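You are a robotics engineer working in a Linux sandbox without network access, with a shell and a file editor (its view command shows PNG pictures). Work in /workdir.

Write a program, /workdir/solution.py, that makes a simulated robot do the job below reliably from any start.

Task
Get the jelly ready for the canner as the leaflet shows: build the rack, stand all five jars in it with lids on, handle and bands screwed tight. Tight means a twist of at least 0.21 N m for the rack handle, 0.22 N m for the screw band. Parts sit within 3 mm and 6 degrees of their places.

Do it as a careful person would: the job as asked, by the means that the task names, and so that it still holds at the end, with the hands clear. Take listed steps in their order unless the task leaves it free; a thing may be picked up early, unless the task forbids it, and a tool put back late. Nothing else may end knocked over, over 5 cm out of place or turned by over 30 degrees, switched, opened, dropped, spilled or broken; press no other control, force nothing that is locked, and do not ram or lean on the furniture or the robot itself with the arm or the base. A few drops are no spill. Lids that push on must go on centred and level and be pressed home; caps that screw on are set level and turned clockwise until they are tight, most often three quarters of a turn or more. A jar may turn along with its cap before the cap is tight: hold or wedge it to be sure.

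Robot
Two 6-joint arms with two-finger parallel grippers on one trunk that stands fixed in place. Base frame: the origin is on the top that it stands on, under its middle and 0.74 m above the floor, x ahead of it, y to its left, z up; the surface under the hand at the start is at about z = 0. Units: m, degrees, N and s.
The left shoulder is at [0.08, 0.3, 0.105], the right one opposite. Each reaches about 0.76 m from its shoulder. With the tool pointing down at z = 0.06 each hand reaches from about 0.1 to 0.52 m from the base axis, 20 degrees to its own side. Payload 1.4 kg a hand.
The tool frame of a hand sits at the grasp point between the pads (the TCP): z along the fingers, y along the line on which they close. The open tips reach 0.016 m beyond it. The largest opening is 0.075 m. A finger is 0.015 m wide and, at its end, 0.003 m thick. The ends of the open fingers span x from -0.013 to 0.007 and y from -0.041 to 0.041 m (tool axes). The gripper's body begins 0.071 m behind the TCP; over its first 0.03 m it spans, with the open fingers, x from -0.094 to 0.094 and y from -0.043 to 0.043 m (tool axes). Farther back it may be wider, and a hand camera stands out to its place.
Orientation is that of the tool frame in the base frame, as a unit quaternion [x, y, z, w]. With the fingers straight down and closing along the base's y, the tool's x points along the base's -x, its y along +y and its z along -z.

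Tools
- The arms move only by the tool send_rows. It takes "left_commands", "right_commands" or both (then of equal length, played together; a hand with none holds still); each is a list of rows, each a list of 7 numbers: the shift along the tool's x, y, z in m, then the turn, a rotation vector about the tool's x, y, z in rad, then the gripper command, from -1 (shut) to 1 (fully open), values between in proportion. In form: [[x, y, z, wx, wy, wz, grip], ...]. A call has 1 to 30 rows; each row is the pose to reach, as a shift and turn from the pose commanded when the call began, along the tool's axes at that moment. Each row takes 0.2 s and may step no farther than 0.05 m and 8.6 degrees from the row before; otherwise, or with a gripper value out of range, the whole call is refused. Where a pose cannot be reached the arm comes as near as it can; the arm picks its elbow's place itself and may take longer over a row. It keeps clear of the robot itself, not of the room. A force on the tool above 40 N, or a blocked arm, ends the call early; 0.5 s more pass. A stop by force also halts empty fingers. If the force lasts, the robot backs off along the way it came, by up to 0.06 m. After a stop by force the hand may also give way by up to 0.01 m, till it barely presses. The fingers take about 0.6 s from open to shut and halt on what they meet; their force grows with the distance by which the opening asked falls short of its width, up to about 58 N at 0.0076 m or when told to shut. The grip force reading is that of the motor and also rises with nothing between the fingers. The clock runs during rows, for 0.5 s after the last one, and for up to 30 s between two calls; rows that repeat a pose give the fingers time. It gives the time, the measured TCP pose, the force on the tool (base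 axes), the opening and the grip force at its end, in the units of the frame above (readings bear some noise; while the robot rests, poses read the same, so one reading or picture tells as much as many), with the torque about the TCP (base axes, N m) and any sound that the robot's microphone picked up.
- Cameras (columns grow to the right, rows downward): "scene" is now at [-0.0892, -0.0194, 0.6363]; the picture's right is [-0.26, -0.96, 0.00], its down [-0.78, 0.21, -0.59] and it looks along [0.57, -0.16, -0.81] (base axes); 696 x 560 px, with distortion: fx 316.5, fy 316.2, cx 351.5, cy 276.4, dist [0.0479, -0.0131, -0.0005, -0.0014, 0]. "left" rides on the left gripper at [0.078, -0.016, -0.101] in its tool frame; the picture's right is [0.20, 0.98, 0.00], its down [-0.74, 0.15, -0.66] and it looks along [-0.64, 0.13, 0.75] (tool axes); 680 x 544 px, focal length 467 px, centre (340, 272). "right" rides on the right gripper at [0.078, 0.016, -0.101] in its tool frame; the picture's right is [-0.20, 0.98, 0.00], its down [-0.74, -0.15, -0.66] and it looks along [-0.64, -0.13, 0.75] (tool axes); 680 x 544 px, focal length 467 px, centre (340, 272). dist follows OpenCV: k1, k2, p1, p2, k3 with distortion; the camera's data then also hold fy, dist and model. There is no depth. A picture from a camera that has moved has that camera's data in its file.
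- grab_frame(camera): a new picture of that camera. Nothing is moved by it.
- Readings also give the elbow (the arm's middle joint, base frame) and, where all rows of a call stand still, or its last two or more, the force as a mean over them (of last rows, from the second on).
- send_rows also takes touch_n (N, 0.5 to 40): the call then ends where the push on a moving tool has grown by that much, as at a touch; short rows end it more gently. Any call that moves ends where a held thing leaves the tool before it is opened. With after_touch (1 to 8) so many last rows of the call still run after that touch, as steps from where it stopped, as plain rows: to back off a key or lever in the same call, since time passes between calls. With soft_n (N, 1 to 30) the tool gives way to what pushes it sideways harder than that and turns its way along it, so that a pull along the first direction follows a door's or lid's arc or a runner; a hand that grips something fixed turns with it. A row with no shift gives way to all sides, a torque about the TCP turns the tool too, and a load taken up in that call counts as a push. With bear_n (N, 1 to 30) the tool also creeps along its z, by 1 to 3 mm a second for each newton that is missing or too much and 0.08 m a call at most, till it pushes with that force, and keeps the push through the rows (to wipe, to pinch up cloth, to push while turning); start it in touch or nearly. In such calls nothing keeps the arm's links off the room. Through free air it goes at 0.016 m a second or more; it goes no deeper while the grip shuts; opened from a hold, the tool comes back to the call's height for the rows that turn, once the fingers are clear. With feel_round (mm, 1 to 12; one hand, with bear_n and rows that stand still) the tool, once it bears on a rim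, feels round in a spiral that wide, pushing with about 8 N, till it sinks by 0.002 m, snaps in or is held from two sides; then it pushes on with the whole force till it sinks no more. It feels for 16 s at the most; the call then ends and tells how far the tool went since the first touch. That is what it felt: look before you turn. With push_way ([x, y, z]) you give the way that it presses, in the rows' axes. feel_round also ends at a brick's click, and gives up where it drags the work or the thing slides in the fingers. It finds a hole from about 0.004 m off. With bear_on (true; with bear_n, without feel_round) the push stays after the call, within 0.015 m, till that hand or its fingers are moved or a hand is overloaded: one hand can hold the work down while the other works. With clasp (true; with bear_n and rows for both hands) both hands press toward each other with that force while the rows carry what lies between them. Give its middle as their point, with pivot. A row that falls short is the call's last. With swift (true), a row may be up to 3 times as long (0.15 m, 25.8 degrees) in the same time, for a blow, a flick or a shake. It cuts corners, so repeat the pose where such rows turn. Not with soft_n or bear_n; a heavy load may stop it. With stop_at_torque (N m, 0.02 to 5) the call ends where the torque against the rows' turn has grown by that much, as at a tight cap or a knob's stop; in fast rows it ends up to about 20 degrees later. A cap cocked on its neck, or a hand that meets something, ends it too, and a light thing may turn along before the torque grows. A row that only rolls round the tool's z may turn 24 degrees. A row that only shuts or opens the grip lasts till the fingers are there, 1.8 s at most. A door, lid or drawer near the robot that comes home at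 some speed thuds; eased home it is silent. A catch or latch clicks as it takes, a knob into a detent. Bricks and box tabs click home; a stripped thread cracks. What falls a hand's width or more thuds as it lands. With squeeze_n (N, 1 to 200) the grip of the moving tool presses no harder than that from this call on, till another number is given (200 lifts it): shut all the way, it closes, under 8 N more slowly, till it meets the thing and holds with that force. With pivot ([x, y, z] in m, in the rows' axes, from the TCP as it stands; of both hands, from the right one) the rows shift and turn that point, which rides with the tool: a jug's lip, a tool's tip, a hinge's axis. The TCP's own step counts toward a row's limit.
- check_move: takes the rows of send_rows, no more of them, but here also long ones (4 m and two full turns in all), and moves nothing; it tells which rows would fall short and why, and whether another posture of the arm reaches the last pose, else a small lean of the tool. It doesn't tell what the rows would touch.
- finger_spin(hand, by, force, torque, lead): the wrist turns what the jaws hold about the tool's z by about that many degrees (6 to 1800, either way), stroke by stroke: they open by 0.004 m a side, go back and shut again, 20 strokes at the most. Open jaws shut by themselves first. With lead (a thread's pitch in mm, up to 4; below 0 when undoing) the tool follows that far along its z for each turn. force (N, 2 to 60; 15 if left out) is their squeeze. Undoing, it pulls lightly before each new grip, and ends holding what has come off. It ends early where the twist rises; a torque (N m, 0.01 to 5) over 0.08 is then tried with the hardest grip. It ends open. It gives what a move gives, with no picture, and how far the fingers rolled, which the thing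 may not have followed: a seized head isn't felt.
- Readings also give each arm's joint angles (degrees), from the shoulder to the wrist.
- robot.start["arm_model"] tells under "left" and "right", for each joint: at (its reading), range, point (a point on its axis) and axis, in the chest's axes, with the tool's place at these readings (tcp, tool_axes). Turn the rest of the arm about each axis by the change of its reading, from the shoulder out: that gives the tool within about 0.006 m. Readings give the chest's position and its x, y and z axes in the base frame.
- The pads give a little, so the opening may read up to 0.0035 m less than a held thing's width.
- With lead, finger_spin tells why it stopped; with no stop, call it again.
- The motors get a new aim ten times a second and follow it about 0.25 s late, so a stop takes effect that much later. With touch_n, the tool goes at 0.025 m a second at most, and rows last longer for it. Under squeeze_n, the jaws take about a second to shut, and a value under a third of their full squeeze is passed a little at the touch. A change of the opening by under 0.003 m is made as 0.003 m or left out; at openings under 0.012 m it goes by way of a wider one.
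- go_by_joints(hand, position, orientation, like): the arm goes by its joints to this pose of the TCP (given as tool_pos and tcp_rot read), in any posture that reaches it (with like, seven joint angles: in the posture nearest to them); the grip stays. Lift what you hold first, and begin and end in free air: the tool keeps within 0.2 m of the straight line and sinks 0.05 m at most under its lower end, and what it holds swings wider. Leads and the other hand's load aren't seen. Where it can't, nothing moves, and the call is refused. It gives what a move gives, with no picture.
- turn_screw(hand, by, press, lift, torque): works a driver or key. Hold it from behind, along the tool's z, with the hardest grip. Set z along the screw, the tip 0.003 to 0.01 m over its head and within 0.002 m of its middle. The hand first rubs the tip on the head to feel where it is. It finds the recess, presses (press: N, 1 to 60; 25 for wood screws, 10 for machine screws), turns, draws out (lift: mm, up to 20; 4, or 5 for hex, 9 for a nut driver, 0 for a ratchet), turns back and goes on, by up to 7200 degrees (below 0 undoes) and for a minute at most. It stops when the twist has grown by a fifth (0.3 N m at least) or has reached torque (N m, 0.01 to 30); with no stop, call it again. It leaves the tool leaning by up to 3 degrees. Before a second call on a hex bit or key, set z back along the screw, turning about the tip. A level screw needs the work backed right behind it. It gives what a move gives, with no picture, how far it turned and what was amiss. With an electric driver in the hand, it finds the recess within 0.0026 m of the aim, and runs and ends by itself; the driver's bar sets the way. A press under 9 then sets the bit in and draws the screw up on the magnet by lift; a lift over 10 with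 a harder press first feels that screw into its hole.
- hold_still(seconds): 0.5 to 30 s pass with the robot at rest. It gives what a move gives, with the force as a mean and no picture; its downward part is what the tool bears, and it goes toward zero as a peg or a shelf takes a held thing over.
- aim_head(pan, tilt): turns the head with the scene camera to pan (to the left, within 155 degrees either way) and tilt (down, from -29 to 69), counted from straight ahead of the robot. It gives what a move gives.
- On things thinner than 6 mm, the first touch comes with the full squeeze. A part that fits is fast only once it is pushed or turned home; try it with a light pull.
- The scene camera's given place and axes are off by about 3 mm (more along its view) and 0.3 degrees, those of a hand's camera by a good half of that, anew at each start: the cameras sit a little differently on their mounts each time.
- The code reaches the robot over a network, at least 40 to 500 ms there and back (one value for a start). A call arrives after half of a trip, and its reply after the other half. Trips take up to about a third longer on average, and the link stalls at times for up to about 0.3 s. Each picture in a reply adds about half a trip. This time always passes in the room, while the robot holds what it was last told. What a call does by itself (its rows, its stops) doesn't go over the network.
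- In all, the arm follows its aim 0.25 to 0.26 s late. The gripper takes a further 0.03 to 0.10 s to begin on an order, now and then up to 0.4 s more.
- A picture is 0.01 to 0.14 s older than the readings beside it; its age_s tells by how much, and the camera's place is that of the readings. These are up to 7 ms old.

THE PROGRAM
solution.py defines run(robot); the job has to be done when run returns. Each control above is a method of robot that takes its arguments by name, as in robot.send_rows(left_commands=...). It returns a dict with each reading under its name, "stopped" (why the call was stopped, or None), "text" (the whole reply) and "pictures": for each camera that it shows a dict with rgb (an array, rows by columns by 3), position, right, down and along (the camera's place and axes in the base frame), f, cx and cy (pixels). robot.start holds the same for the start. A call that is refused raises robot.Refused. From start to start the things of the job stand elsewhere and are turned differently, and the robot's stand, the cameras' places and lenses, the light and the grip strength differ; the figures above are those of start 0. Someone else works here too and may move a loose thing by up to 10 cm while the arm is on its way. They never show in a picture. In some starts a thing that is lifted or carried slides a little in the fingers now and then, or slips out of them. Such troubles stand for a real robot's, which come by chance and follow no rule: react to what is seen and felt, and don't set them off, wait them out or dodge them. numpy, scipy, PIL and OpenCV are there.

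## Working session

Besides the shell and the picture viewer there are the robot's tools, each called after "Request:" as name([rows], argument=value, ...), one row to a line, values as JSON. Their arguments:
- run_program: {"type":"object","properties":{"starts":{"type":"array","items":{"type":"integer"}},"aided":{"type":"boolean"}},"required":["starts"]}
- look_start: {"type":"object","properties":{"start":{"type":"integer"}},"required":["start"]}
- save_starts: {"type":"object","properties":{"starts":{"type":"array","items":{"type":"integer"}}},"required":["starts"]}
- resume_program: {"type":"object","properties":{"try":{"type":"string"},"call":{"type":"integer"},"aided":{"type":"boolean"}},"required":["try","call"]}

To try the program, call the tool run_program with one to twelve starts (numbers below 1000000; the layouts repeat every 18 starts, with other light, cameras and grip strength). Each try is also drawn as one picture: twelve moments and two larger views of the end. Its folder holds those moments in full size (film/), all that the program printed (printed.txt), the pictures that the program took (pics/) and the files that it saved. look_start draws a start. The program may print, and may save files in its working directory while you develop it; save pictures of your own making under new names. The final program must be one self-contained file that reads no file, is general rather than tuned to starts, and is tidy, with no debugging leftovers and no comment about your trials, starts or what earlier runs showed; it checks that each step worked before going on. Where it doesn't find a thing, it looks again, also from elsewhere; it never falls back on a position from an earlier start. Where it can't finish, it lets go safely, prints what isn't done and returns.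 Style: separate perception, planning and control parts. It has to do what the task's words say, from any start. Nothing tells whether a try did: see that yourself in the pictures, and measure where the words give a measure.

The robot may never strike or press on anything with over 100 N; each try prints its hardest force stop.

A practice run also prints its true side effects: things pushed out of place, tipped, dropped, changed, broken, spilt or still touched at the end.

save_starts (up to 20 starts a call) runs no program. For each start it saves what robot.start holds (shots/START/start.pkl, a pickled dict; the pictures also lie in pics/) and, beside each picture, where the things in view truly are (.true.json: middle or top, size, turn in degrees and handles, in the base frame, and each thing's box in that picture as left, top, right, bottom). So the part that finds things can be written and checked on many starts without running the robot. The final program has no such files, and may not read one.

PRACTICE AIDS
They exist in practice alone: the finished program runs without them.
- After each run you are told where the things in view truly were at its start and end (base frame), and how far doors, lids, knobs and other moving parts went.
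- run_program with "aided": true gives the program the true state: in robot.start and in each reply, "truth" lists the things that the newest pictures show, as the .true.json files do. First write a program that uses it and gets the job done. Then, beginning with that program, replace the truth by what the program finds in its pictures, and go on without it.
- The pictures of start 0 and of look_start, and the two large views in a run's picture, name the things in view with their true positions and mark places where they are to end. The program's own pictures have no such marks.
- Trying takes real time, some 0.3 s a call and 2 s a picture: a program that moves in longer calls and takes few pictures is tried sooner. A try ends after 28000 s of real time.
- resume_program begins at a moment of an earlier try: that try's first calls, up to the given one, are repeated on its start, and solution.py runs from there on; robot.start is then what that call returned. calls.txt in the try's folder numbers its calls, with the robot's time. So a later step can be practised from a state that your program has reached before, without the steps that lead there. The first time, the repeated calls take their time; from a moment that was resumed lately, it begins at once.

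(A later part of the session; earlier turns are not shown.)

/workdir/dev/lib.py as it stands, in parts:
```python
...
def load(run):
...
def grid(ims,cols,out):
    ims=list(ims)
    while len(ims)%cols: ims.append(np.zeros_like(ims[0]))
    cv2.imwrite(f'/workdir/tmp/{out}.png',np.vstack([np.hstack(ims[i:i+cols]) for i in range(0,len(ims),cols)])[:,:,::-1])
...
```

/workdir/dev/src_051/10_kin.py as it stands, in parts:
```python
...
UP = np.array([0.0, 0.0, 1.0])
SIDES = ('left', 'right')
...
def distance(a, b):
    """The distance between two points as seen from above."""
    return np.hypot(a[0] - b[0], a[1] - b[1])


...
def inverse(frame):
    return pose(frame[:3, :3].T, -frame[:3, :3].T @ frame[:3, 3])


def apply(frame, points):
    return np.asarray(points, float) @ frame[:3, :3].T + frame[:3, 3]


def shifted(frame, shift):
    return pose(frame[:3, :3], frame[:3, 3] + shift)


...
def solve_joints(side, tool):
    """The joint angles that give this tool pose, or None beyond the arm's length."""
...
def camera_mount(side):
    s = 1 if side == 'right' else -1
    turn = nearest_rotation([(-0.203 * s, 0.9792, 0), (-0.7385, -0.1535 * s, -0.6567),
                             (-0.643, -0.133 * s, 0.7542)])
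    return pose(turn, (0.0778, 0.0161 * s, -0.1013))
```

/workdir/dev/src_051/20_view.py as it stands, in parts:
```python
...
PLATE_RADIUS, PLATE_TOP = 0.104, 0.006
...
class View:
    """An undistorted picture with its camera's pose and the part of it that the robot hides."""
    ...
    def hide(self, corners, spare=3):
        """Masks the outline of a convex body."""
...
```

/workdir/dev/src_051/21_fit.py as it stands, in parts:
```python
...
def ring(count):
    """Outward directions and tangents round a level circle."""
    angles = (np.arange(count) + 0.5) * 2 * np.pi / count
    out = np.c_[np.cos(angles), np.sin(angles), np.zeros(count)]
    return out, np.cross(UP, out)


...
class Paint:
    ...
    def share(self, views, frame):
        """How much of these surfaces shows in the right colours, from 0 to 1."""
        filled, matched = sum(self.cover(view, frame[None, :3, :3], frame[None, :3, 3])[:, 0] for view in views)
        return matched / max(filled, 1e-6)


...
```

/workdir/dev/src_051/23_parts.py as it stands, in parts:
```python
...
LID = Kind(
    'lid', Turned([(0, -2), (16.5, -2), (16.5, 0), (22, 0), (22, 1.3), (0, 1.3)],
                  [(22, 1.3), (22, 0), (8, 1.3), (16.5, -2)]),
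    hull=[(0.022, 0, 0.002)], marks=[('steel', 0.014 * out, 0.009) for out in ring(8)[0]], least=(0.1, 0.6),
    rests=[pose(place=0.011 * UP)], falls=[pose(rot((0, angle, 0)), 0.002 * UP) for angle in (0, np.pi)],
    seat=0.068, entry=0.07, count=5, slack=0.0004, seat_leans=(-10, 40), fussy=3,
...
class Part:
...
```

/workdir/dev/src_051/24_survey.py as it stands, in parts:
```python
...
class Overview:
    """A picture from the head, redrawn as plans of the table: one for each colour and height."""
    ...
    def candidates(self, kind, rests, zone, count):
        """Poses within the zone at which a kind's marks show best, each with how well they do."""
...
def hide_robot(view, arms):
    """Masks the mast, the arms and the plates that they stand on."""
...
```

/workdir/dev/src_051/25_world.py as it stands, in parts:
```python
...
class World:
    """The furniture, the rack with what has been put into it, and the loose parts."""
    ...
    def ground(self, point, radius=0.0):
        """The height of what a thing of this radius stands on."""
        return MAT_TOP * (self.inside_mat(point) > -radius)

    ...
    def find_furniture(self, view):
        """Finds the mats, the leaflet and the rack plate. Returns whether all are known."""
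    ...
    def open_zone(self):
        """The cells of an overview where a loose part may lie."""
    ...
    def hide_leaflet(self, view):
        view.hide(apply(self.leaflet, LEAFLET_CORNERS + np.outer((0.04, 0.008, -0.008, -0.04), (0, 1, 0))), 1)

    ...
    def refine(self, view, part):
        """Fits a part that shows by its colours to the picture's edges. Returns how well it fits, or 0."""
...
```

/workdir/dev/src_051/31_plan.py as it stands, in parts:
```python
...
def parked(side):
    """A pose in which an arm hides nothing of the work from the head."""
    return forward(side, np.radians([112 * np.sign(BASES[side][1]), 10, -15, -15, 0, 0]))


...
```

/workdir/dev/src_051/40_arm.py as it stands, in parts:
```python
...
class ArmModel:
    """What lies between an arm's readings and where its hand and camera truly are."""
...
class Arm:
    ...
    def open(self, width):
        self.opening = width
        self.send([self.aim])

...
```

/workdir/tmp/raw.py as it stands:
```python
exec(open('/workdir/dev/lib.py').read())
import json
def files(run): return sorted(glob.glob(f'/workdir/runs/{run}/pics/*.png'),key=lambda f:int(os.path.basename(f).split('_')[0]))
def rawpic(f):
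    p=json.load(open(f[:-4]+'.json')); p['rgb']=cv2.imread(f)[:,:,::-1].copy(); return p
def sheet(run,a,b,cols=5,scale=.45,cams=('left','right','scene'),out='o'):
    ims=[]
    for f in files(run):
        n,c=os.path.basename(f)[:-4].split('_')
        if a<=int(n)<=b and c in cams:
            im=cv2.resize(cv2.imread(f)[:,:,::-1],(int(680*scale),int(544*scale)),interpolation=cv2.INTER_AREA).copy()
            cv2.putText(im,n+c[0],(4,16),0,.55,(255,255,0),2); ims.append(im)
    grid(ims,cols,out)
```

View /workdir/tmp/o.png

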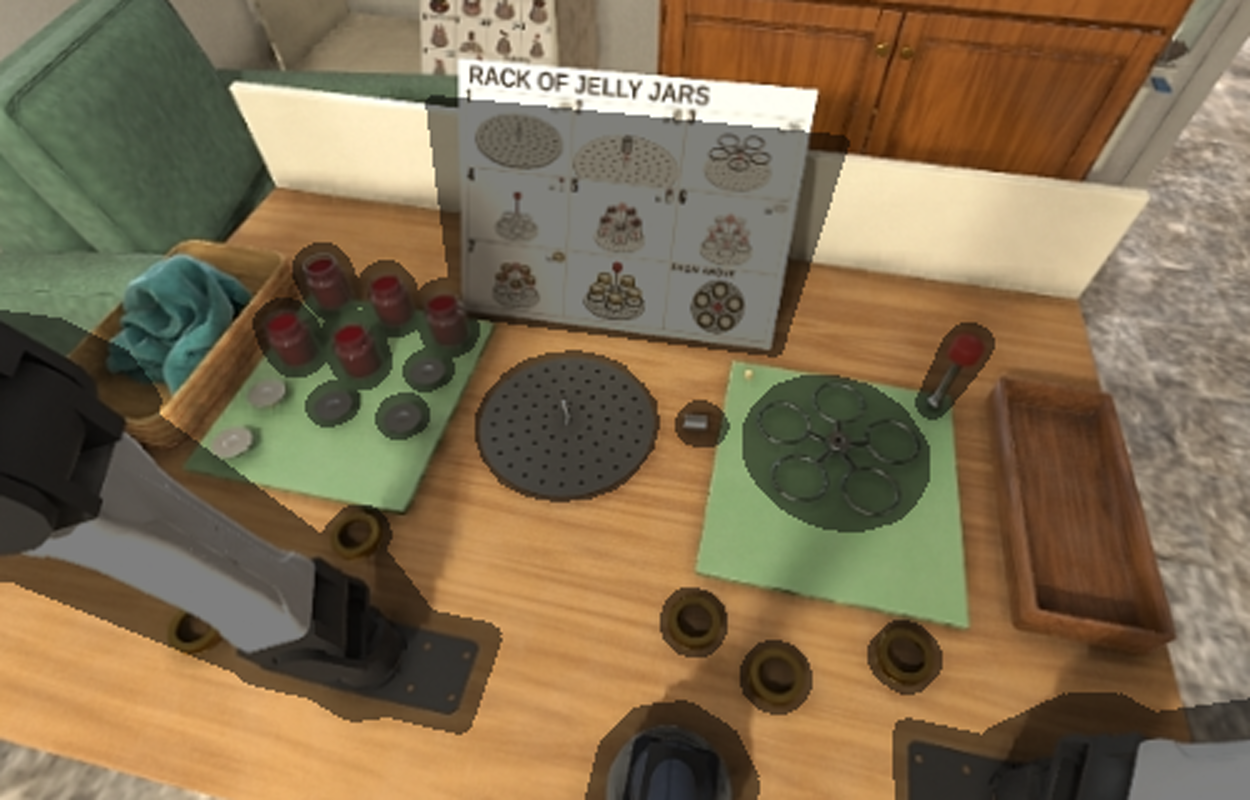

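```bash
cd /workdir; cat > tmp/s3.py <<'EOF'
exec(open('/workdir/tmp/raw.py').read())
class A:
    def __init__(s,side):
        s.side=side; s.model=ArmModel(side,camera_mount(side),np.radians([0,25,-14.5,-10.3,0,0])); s.tool=parked(side); s.q=solve_joints(side,s.tool)
ARMS=[A(s) for s in SIDES]
def hv(f):
    v=View(rawpic(f)); hide_robot(v,ARMS); return v
def cases(pats):
    for pat in pats:
        for run in sorted(glob.glob(f'/workdir/runs/{pat}_start*')):
            r=os.path.basename(run); fs=[f for f in files(r) if 'scene' in f]
            if len(fs)<2: continue
            T=None
            if os.path.exists(run+'/log.pkl'):
                e=[e for e in pickle.load(open(run+'/log.pkl','rb')) if 'pic' in e][0]; T=e['truth']
            yield r,fs[1],T
if __name__=='__main__' and len(sys.argv)>1 and sys.argv[0].endswith('s3.py'):
  rows=[]
  for r,f,T in cases(sys.argv[1:]):
    w=World(); v=hv(f)
    if not w.find_furniture(v): print(r,'no furniture'); continue
    ov=Overview(v); z=w.open_zone(); v.hide(apply(w.rack, ring(20)[0] * PLATE_RADIUS + PLATE_TOP * UP), 1); w.hide_leaflet(v)
    out=[]
    for F,c in ov.candidates(LID,LID.rests,z,8):
        if c<LID.least[0]: continue
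        p=Part(LID,shifted(F,w.ground(F[:3,3])*UP)); old=LID.least; LID.least=(0,0); fit=w.refine(v,p)/1.15; LID.least=old
        name='?'
        if T:
            t=min(T,key=lambda t:distance(t['centre'],p.middle)); name=t['name'].split()[-1] if distance(t['centre'],p.middle)<0.025 else 'none'
        rows.append((r,name,c,fit,LID.paint.share([v],p.frame),v.focal,p.middle))
  pickle.dump(rows,open('/workdir/tmp/lidrows_%s.pkl'%sys.argv[1],'wb'))
EOF
(python3 tmp/s3.py 044 045 046 047 & python3 tmp/s3.py 048 049 050 051; wait); python3 - <<'EOF'
import pickle,numpy as np
rows=pickle.load(open('/workdir/tmp/lidrows_044.pkl','rb'))+pickle.load(open('/workdir/tmp/lidrows_048.pkl','rb'))
for n in sorted({r[1] for r in rows}):
    a=np.array([r[2:5] for r in rows if r[1]==n]); print(n,len(a)); print(np.percentile(a,[0,2,10,50,90,98,100],axis=0).T.round(2))
print([ (r[0],r[1],*np.round(r[2:6],2)) for r in rows if r[0]=='051_start183'])
EOF
```

```text
? 96
[[0.16 0.17 0.19 0.36 0.4  0.41 0.42]
 [0.2  0.23 0.37 0.74 0.83 0.85 0.89]
 [0.27 0.35 0.43 0.94 0.95 0.96 0.98]]
divider 63
[[0.17 0.19 0.2  0.21 0.24 0.24 0.27]
 [0.34 0.36 0.4  0.48 0.57 0.6  0.61]
 [0.47 0.48 0.5  0.55 0.59 0.62 0.63]]
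handle 24
[[0.15 0.15 0.16 0.19 0.21 0.21 0.21]
 [0.18 0.18 0.19 0.26 0.35 0.37 0.37]
 [0.33 0.34 0.35 0.41 0.46 0.47 0.47]]
jar 2
[[0.14 0.14 0.14 0.16 0.18 0.18 0.19]
 [0.31 0.31 0.31 0.31 0.31 0.31 0.31]
 [0.44 0.44 0.45 0.48 0.51 0.52 0.52]]
lid 355
[[0.29 0.32 0.34 0.39 0.41 0.42 0.42]
 [0.54 0.64 0.69 0.79 0.85 0.88 0.9 ]
 [0.89 0.91 0.93 0.95 0.96 0.97 0.98]]
none 101
[[0.11 0.13 0.17 0.24 0.35 0.38 0.38]
 [0.   0.14 0.3  0.4  0.58 0.6  0.62]
 [0.   0.   0.34 0.54 0.96 0.98 0.98]]
spacer 36
[[0.14 0.14 0.16 0.2  0.27 0.28 0.28]
 [0.26 0.3  0.35 0.46 0.58 0.61 0.63]
 [0.17 0.24 0.28 0.39 0.49 0.52 0.53]]
[('051_start183', '?', np.float64(0.41), np.float64(0.59), np.float64(0.9), np.float64(265.5)), ('051_start183', '?', np.float64(0.4), np.float64(0.66), np.float64(0.89), np.float64(265.5)), ('051_start183', '?', np.float64(0.39), np.float64(0.64), np.float64(0.88), np.float64(265.5)), ('051_start183', '?', np.float64(0.38), np.float64(0.62), np.float64(0.89), np.float64(265.5)), ('051_start183', '?', np.float64(0.38), np.float64(0.46), np.float64(0.84), np.float64(265.5)), ('051_start183', '?', np.float64(0.23), np.float64(0.68), np.float64(0.38), np.float64(265.5)), ('051_start183', '?', np.float64(0.21), np.float64(0.48), np.float64(0.56), np.float64(265.5)), ('051_start183', '?', np.float64(0.18), np.float64(0.48), np.float64(0.36), np.float64(265.5))]
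```

```bash
cd /workdir; python3 - <<'EOF'
exec(open('/workdir/tmp/raw.py').read())
sheet('051_start190',122,170,5,.45)
sheet('051_start190',404,475,5,.45,out='o2')
EOF
sed -n '118,140p;378,436p' runs/051_start190/calls.txt | tr '\n' ';'
```

```text
118 237.6 s grab_frame;119 241.1 s send_rows;120 245.0 s send_rows;121 245.2 s grab_frame;122 247.2 s send_rows;123 252.4 s send_rows;124 252.6 s grab_frame;125 259.6 s send_rows;126 259.8 s grab_frame;127 266.7 s send_rows;128 266.9 s grab_frame;129 273.0 s send_rows;130 273.2 s grab_frame;131 274.8 s send_rows;132 275.0 s grab_frame;133 276.6 s send_rows;134 276.7 s grab_frame;135 278.3 s send_rows;136 278.5 s grab_frame;137 280.1 s send_rows;138 280.3 s grab_frame;139 281.9 s send_rows;140 282.0 s grab_frame;378 1081.5 s grab_frame;379 1083.2 s send_rows;380 1083.3 s grab_frame;381 1084.9 s send_rows;382 1085.1 s grab_frame;383 1121.0 s send_rows;384 1134.2 s send_rows;385 1134.3 s grab_frame;386 1136.6 s send_rows;387 1136.8 s grab_frame;388 1139.4 s send_rows;389 1140.5 s send_rows;390 1142.0 s send_rows;391 1144.8 s send_rows;392 1146.6 s send_rows;393 1147.5 s go_by_joints;394 1149.0 s send_rows;395 1151.7 s send_rows;396 1158.4 s send_rows;397 1159.9 s send_rows;398 1160.0 s grab_frame;399 1162.4 s send_rows;400 1165.3 s send_rows;401 1166.4 s send_rows;402 1167.5 s send_rows;403 1169.0 s send_rows;404 1169.2 s grab_frame;405 1179.5 s send_rows;406 1179.7 s grab_frame;407 1182.0 s send_rows;408 1182.2 s grab_frame;409 1184.7 s send_rows;410 1186.2 s send_rows;411 1188.3 s send_rows;412 1192.5 s send_rows;413 1193.4 s go_by_joints;414 1195.3 s send_rows;415 1199.2 s send_rows;416 1200.1 s go_by_joints;417 1201.6 s send_rows;418 1201.8 s grab_frame;419 1203.1 s send_rows;420 1205.4 s send_rows;421 1206.5 s send_rows;422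 1207.6 s send_rows;423 1209.1 s send_rows;424 1209.3 s grab_frame;425 1211.7 s send_rows;426 1212.6 s go_by_joints;427 1214.1 s send_rows;428 1219.2 s send_rows;429 1219.4 s grab_frame;430 1221.9 s send_rows;431 1227.6 s send_rows;432 1227.8 s grab_frame;433 1234.5 s send_rows;434 1234.6 s grab_frame;435 1236.3 s send_rows;436 1242.8 s send_rows;
```

View /workdir/tmp/o.png

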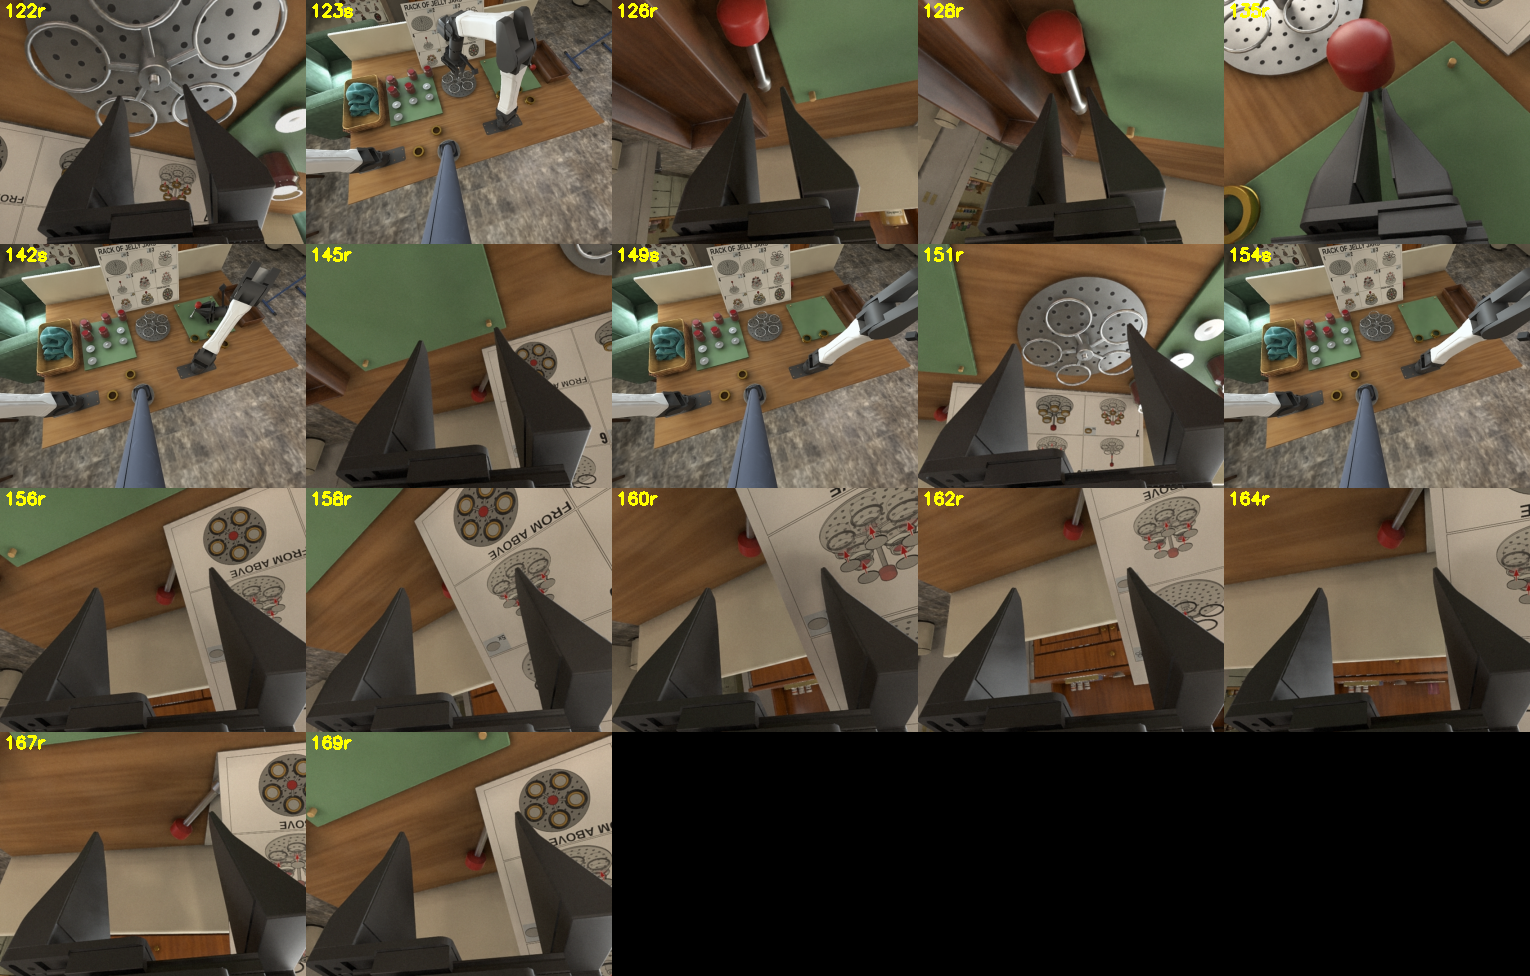

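View /workdir/tmp/o2.png

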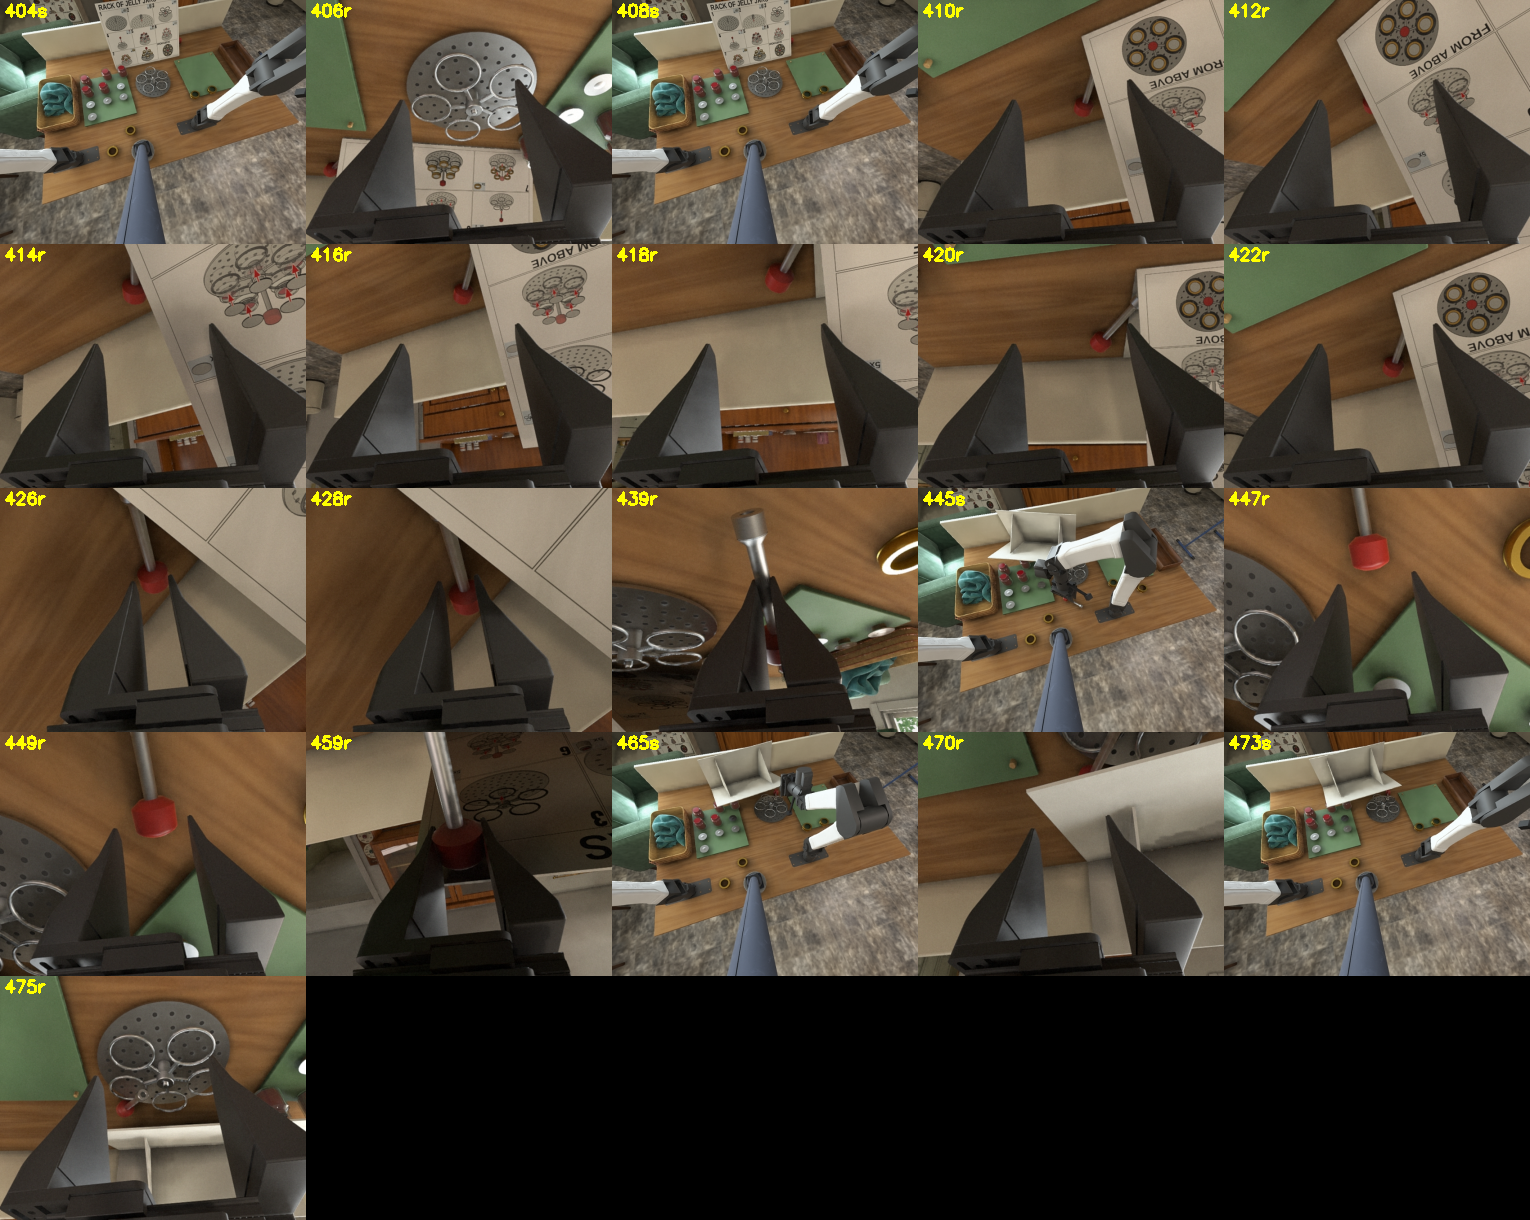

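```bash
cd /workdir; python3 - <<'EOF'
exec(open('/workdir/tmp/raw.py').read())
R='/workdir/runs/051_start190/'
ims=[]
for f in ('pics/123_scene.png','film/03_238s.png','pics/142_scene.png','pics/149_scene.png'):
    im=cv2.imread(R+f)[:,:,::-1]; print(im.shape); ims.append(cv2.resize(im[40:260,330:580],None,fx=3,fy=3,interpolation=cv2.INTER_CUBIC))
grid(ims,2,'o')
for n in ('126_right','128_right','135_right','145_right','156_right','426_right','428_right','439_right'):
    p=rawpic(R+'pics/'+n+'.png'); v=View(p); T=v.told@inverse(camera_mount('right')); print(n,(T[:3,3]*1e3).round(),'z',T[:3,2].round(2),'y',T[:3,1].round(2))
v=View(rawpic(R+'pics/149_scene.png')); w=World(); w.find_furniture(v); print(w.leaflet, w.mats)
EOF
sed -n '100,122p' runs/051_start190/calls.txt | tr '\n' ';'; cat dev/src/30_room.py
```

```text
(560, 696, 3)
(400, 640, 3)
(560, 696, 3)
(560, 696, 3)
126_right [ 362. -625.   83.] z [ 0.46 -0.09 -0.89] y [ 0.15  0.99 -0.02]
128_right [ 371. -618.   55.] z [ 0.38 -0.39 -0.84] y [ 0.16  0.92 -0.36]
135_right [ 377. -390.   88.] z [ 0.45  0.7  -0.55] y [ 0.86 -0.51  0.05]
145_right [ 372. -372.  171.] z [ 0.19 -0.05 -0.98] y [ 0.22  0.97 -0.01]
156_right [ 483. -389.  172.] z [ 0.26 -0.06 -0.96] y [0.26 0.97 0.01]
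426_right [ 593. -427.   85.] z [ 0.54  0.22 -0.81] y [0.47 0.72 0.51]
428_right [ 604. -421.   59.] z [ 0.5   0.23 -0.83] y [0.49 0.71 0.5 ]
439_right [168. -93.  64.] z [ 0.27  0.33 -0.9 ] y [-0.67  0.74  0.08]
[[ 1.     0.003 -0.     0.547]
 [-0.003  1.     0.    -0.173]
 [ 0.    -0.     1.     0.   ]
 [ 0.     0.     0.     1.   ]] [array([[ 1.   , -0.004,  0.   ,  0.366],
       [ 0.004,  1.   , -0.   , -0.467],
       [-0.   ,  0.   ,  1.   ,  0.008],
       [ 0.   ,  0.   ,  0.   ,  1.   ]]), array([[ 1.   , -0.004,  0.   ,  0.365],
       [ 0.004,  1.   ,  0.   ,  0.119],
       [-0.   , -0.   ,  1.   ,  0.008],
       [ 0.   ,  0.   ,  0.   ,  1.   ]])]
100 198.3 s send_rows;101 198.5 s grab_frame;102 199.5 s grab_frame;103 212.2 s send_rows;104 212.4 s grab_frame;105 215.6 s send_rows;106 215.8 s grab_frame;107 218.4 s send_rows;108 219.7 s send_rows;109 221.8 s send_rows;110 225.4 s send_rows;111 228.7 s send_rows;112 228.9 s grab_frame;113 230.7 s send_rows;114 233.8 s send_rows;115 234.8 s send_rows;116 235.9 s send_rows;117 237.4 s send_rows;118 237.6 s grab_frame;119 241.1 s send_rows;120 245.0 s send_rows;121 245.2 s grab_frame;122 247.2 s send_rows;# ---------------------------------------------------------------------------
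# Planning: free space and routes through it
# ---------------------------------------------------------------------------

def box_points(low, high, step=0.009):
    """Points on the faces of a box."""
    ticks = [np.linspace(a, b, int(abs(b - a) / step) + 2) for a, b in zip(low, high)]
    points = np.stack(np.meshgrid(*ticks), -1).reshape(-1, 3)
    return points[np.any((points == low) | (points == high), axis=1)]


def tube_points(a, b, radius, step=0.02):
    """Points on the wall of a tube from a to b."""
    middles, ways = along_line(a, b, int(np.linalg.norm(np.subtract(b, a)) / step) + 2)
    across = np.linalg.svd(ways[:1])[2][1:]
    return (middles[:, None] + radius * ring(10)[0][:, :2] @ across).reshape(-1, 3)


@cache
def hand_points(side, width):
    """Points on the hand's skin, in tool axes."""
    pieces = [box_points(PALM.min(0), PALM.max(0), 0.012),
              apply(camera_mount(side), box_points((-0.0115, -0.0115, -0.023), (0.0115, 0.0115, 0))),
              tube_points((0.08, 0, -0.11), (-0.02, 0, -0.114), 0.007, 0.012),
              tube_points((-0.044, 0, -0.086), (-0.044, 0, -0.2), 0.031),
              tube_points((-0.08, 0, -0.086), (-0.08, 0, -0.11), 0.018)]
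    for z in np.linspace(0.0155, -0.066, 16):
        low, high, thick = (np.interp(-z, -FINGER_LEVELS[:, 0], FINGER_LEVELS[:, k]) for k in (1, 2, 3))
        for y in (width / 2, width / 2 + thick):
            line = np.linspace((low, y, z), (high, y, z), int((high - low) / 0.008) + 2)
            pieces += [line, line * (1, -1, 1)]
    return np.vstack(pieces)


COLUMN = tube_points((0, 0, 0), (0, 0, 0.14), 0.055)
UPPER_ARM = tube_points((0.02, 0, 0.09), (0.02, 0, 0.39), 0.05)
FOREARM = np.vstack([tube_points((0.06, 0, 0.425), (0.28, 0, 0.429), 0.04),
                     tube_points((0.02, -0.05, 0.369), (0.02, 0.05, 0.369), 0.05)])
WRIST = np.vstack([tube_points((0.24, 0, 0.355), (0.37, 0, 0.355), 0.034),
                   tube_points((0.265, -0.045, 0.429), (0.265, 0.045, 0.429), 0.036)])

LEEWAYS = np.array([0.026, 0.02, 0.015, 0])    # that count like the margins of a room
CHANCE = np.random.default_rng(0)
LEVERS = np.array([0.35, 0.35, 0.3, 0.22, 0.2, 0.1])    # m that the hand moves for a radian of each joint
REACH_MARKS = np.array([(0, 0, 0.02), (0.1, 0, -0.1), (-0.1, 0.05, -0.06), (-0.1, -0.05, -0.06)])


def travel(a, b):
    """How far the hand's outermost corners move from one pose to another."""
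    return np.linalg.norm(apply(a, REACH_MARKS) - apply(b, REACH_MARKS), axis=1).max()


def backed(tool, back, up=0.0):
    return shifted(tool, up * UP - back * tool[:3, 2])


@cache
def palm_points(side):
    """Points on the hand behind its fingers, in tool axes."""
    points = hand_points(side, 0.056)
    return points[points[:, 2] < -0.045][::2]


def box_distance(points, low, high):
    return np.linalg.norm(points - np.clip(points, low, high), axis=1).min()


def leeway(side, read):
    """How much nearer to the arms' feet and upper arms a hand could at best come before the robot halts it."""
    links = link_frames(side, read)
    points = np.vstack([apply(links[5] @ pose(TOOL_DOWN, HOME_TCP), palm_points(side)), apply(links[3], WRIST)])
    uppers = apply(inverse(links[1]), points) - (0.02, 0, 0), points - BASES[opposite(side)]
    return min(*(box_distance(upper, (0, 0, 0.1), (0, 0, 0.37)) - 0.045 for upper in uppers),
               *(box_distance(points - base, (0, -0.05, 0), (0, 0.05, 0.07)) - 0.052 for base in BASES.values()))


class Room:
    """The height of whatever stands on each spot of the table, with everything grown by several margins."""

    MARGINS = (0.014, 0.008, 0.003, 0.0)
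    CELL = 0.002
    CORNER = np.array([-0.5, -0.9])
    SHAPE = np.array([900, 650])

    def __init__(self, columns, bodies=None):
        """A column is a ground outline, a radius round that and a height. Bodies are points on the other arm."""
        self.bodies = None if bodies is None else cKDTree(bodies)
        self.tops = np.empty((len(self.MARGINS), *self.SHAPE), np.float32)
        for top, margin in zip(self.tops, self.MARGINS):
            top[:] = 0.3 * margin
            for outline, radius, height in sorted(columns, key=lambda column: column[2]):
                cells = np.round((np.reshape(outline, (-1, 3))[:, :2] - self.CORNER) / self.CELL * 8).astype(np.int32)
                level = height + margin * (1 if height > 0.02 else 0.3)
                cv2.fillConvexPoly(top, cells, level, shift=3)
                cv2.polylines(top, [cells[np.r_[:len(cells), 0]]], False, level,
                              max(1, round(2 * (radius + margin) / self.CELL)), shift=3)

    def cells(self, points):
        cells = ((points[..., :2] - self.CORNER) / self.CELL + 0.5).astype(int)
        return np.clip(cells[..., 1], 0, self.SHAPE[0] - 1), np.clip(cells[..., 0], 0, self.SHAPE[1] - 1)

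    def clearance(self, points, level):
        """How far each point is from anything that stands higher than this level."""
        free = cv2.distanceTransform((self.tops[-1] < level + 1e-3).view(np.uint8), cv2.DIST_L2, 5)
        return free[self.cells(points)] * self.CELL

    def crowding(self, points):
        """How many of the margins these points break."""
        rows, columns = self.cells(points)
        broken = int(np.sum(np.any(points[:, 2] <= self.tops[:, rows, columns], axis=1)))
        if self.bodies is not None and broken < len(self.MARGINS):
            nearest = self.bodies.query(points[::2], distance_upper_bound=0.03)[0].min()
            broken = max(broken, int(np.sum(nearest < np.add(self.MARGINS, 0.008))))
        return broken


class Mover:
    """An arm with a certain opening and cargo (a part in tool axes), for asking where it may be."""

    def __init__(self, model, width, cargo=None, looking=False):
        """If it is looking, the line from its camera to the fingers has to be free, too."""
        self.model, self.side, self.cargo = model, model.side, cargo
        self.points = hand_points(self.side, round(width, 3))
        if looking:
            self.points = np.vstack([self.points, np.linspace(model.mount[:3, 3], (0, 0, 0.03), 21)[1:13]])
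        if cargo:
            self.points = np.vstack([self.points, hull_points(cargo.kind, cargo.frame)])

    def body(self, tool, q):
        links = self.model.links(q)
        return np.vstack([apply(tool, self.points), apply(links[2], FOREARM), apply(links[3], WRIST)])

    def crowding(self, tool, room, margin=0.03):
        """How many of the room's margins the arm breaks in this pose, and its joints; infinitely many out of reach."""
        if (q := self.model.joints(tool, margin)) is None:
            return np.inf, None
        broken = room.crowding(self.body(tool, q))
        if broken < len(room.MARGINS) and min(distance(tool[:3, 3], base) for base in BASES.values()) < 0.28:
            broken = max(broken, int(np.sum(leeway(self.side, q - self.model.offset) < LEEWAYS)))
        return broken, q

    def way_out(self, tool, room):
        """The joints in a pose and, if the arm seems to touch something there, on its way up till it is free."""
        rising = (self.model.joints(backed(tool, 0, rise), -0.1) for rise in np.arange(0, 0.06, 0.01))
        way = list(itertools.takewhile(lambda q: q is not None, rising))
        way += [q - (0, lift, 0, 0, 0, 0) for q in way[-1:] for lift in np.arange(0.04, 0.6, 0.04)]
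        free = (k for k, q in enumerate(way) if self.crowding(self.model.tool(q), room, -0.1)[0] < len(room.MARGINS))
        return way[:next(free, 0) + 1]

    def route(self, start, goal, room):
        """A free way between two poses, as wide of things as may be: the joints at its corners, or None."""
        rise = self.way_out(start, room)
        ends = [(end, *self.crowding(end, room, -0.1)) for end in (self.model.tool(rise[-1]) if rise else start, goal)]
        if any(q is None for _, _, q in ends):
            return None
        lowest = min(start[2, 3], goal[2, 3], 0.08) - 0.012
        steepest = self.cargo and max(map(self.tilt, (start, goal)))

        def fits(q):
            tool = self.model.tool(q)
            if tool[2, 3] < lowest or self.cargo and self.tilt(tool) > steepest + sway * self.cargo.kind.tilt:
                return False
            crowding, solved = self.crowding(tool, room, -0.1)
            allowed = max(usual, *(min(tight, 3) - int(travel(tool, end) / 0.03) for end, tight, _ in ends))
            return crowding <= allowed and abs(solved[0] - q[0]) < 0.01 and self.wrist_radius(tool) > 0.04

        limits = JOINT_LOW + self.model.offset + 0.05, JOINT_HIGH + self.model.offset - 0.05
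        for usual, sway, tries in ((0, 1, 200), (0, 2.5, 200), (1, 2.5, 250), (2, 3, 1200)):
            if corners := find_way(ends[0][2], ends[1][2], limits, fits, tries):
                return rise[:-1:5] + straighten(corners, fits)
        return None

    def tilt(self, tool):
        return np.arccos(np.clip((tool @ self.cargo.frame)[2, 2], -1, 1))

    def wrist_radius(self, tool):
        return distance(apply(tool, WRIST_CENTRE), BASES[self.side])


def span(a, b):
    """About how far the hand moves between two joint positions."""
    return np.linalg.norm((b - a) * LEVERS, axis=-1)


def steps(a, b):
    return np.linspace(a, b, int(span(a, b) / 0.008) + 2)[1:]


def is_free(a, b, fits):
    """Whether every step of a straight move fits, trying steps that lie far apart first."""
    path = steps(a, b)
    return all(fits(path[k]) for k in sorted(range(len(path) - 1), key=lambda k: -((k + 1) & ~k)))


def find_way(start, goal, limits, fits, tries):
    """Grows a tree of free straight moves from either end, toward random aims and each other, till they meet."""
    if is_free(start, goal, fits):
        return [start, goal]
    trees = [[start]], [[goal]]
    for count in range(tries):
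        aim = np.clip(start + (goal - start) * CHANCE.uniform(-0.2, 1.2, 6) + CHANCE.normal(0, 0.3, 6), *limits)
        chains = {}
        for end in (count % 2, 1 - count % 2):
            chain = trees[end][span(np.array([chain[-1] for chain in trees[end]]), aim).argmin()]
            if reached := list(itertools.takewhile(fits, steps(chain[-1], aim))):
                trees[end].extend(chain + [q] for q in reached[::-4])
                chain = chain + reached[-1:]
            chains[end], aim = chain, chain[-1]
        if span(chains[0][-1], chains[1][-1]) < 1e-6:
            return chains[0] + chains[1][-2::-1]
    return None


def straighten(corners, fits):
    """Shortens a way by going, from either end in turn, straight to the farthest point that can be reached."""
    for _ in range(4 if len(corners) > 2 else 0):
        points = [corners[0], *itertools.chain(*(steps(a, b)[::-3][::-1] for a, b in zip(corners, corners[1:])))]
        reached = [0]
        while (here := reached[-1]) < len(points) - 1:
            farther = range(len(points) - 1, here + 1, -1)
            reached.append(next((k for k in farther if is_free(points[here], points[k], fits)), here + 1))
        corners = [points[k] for k in reached[::-1]]
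    return corners
```

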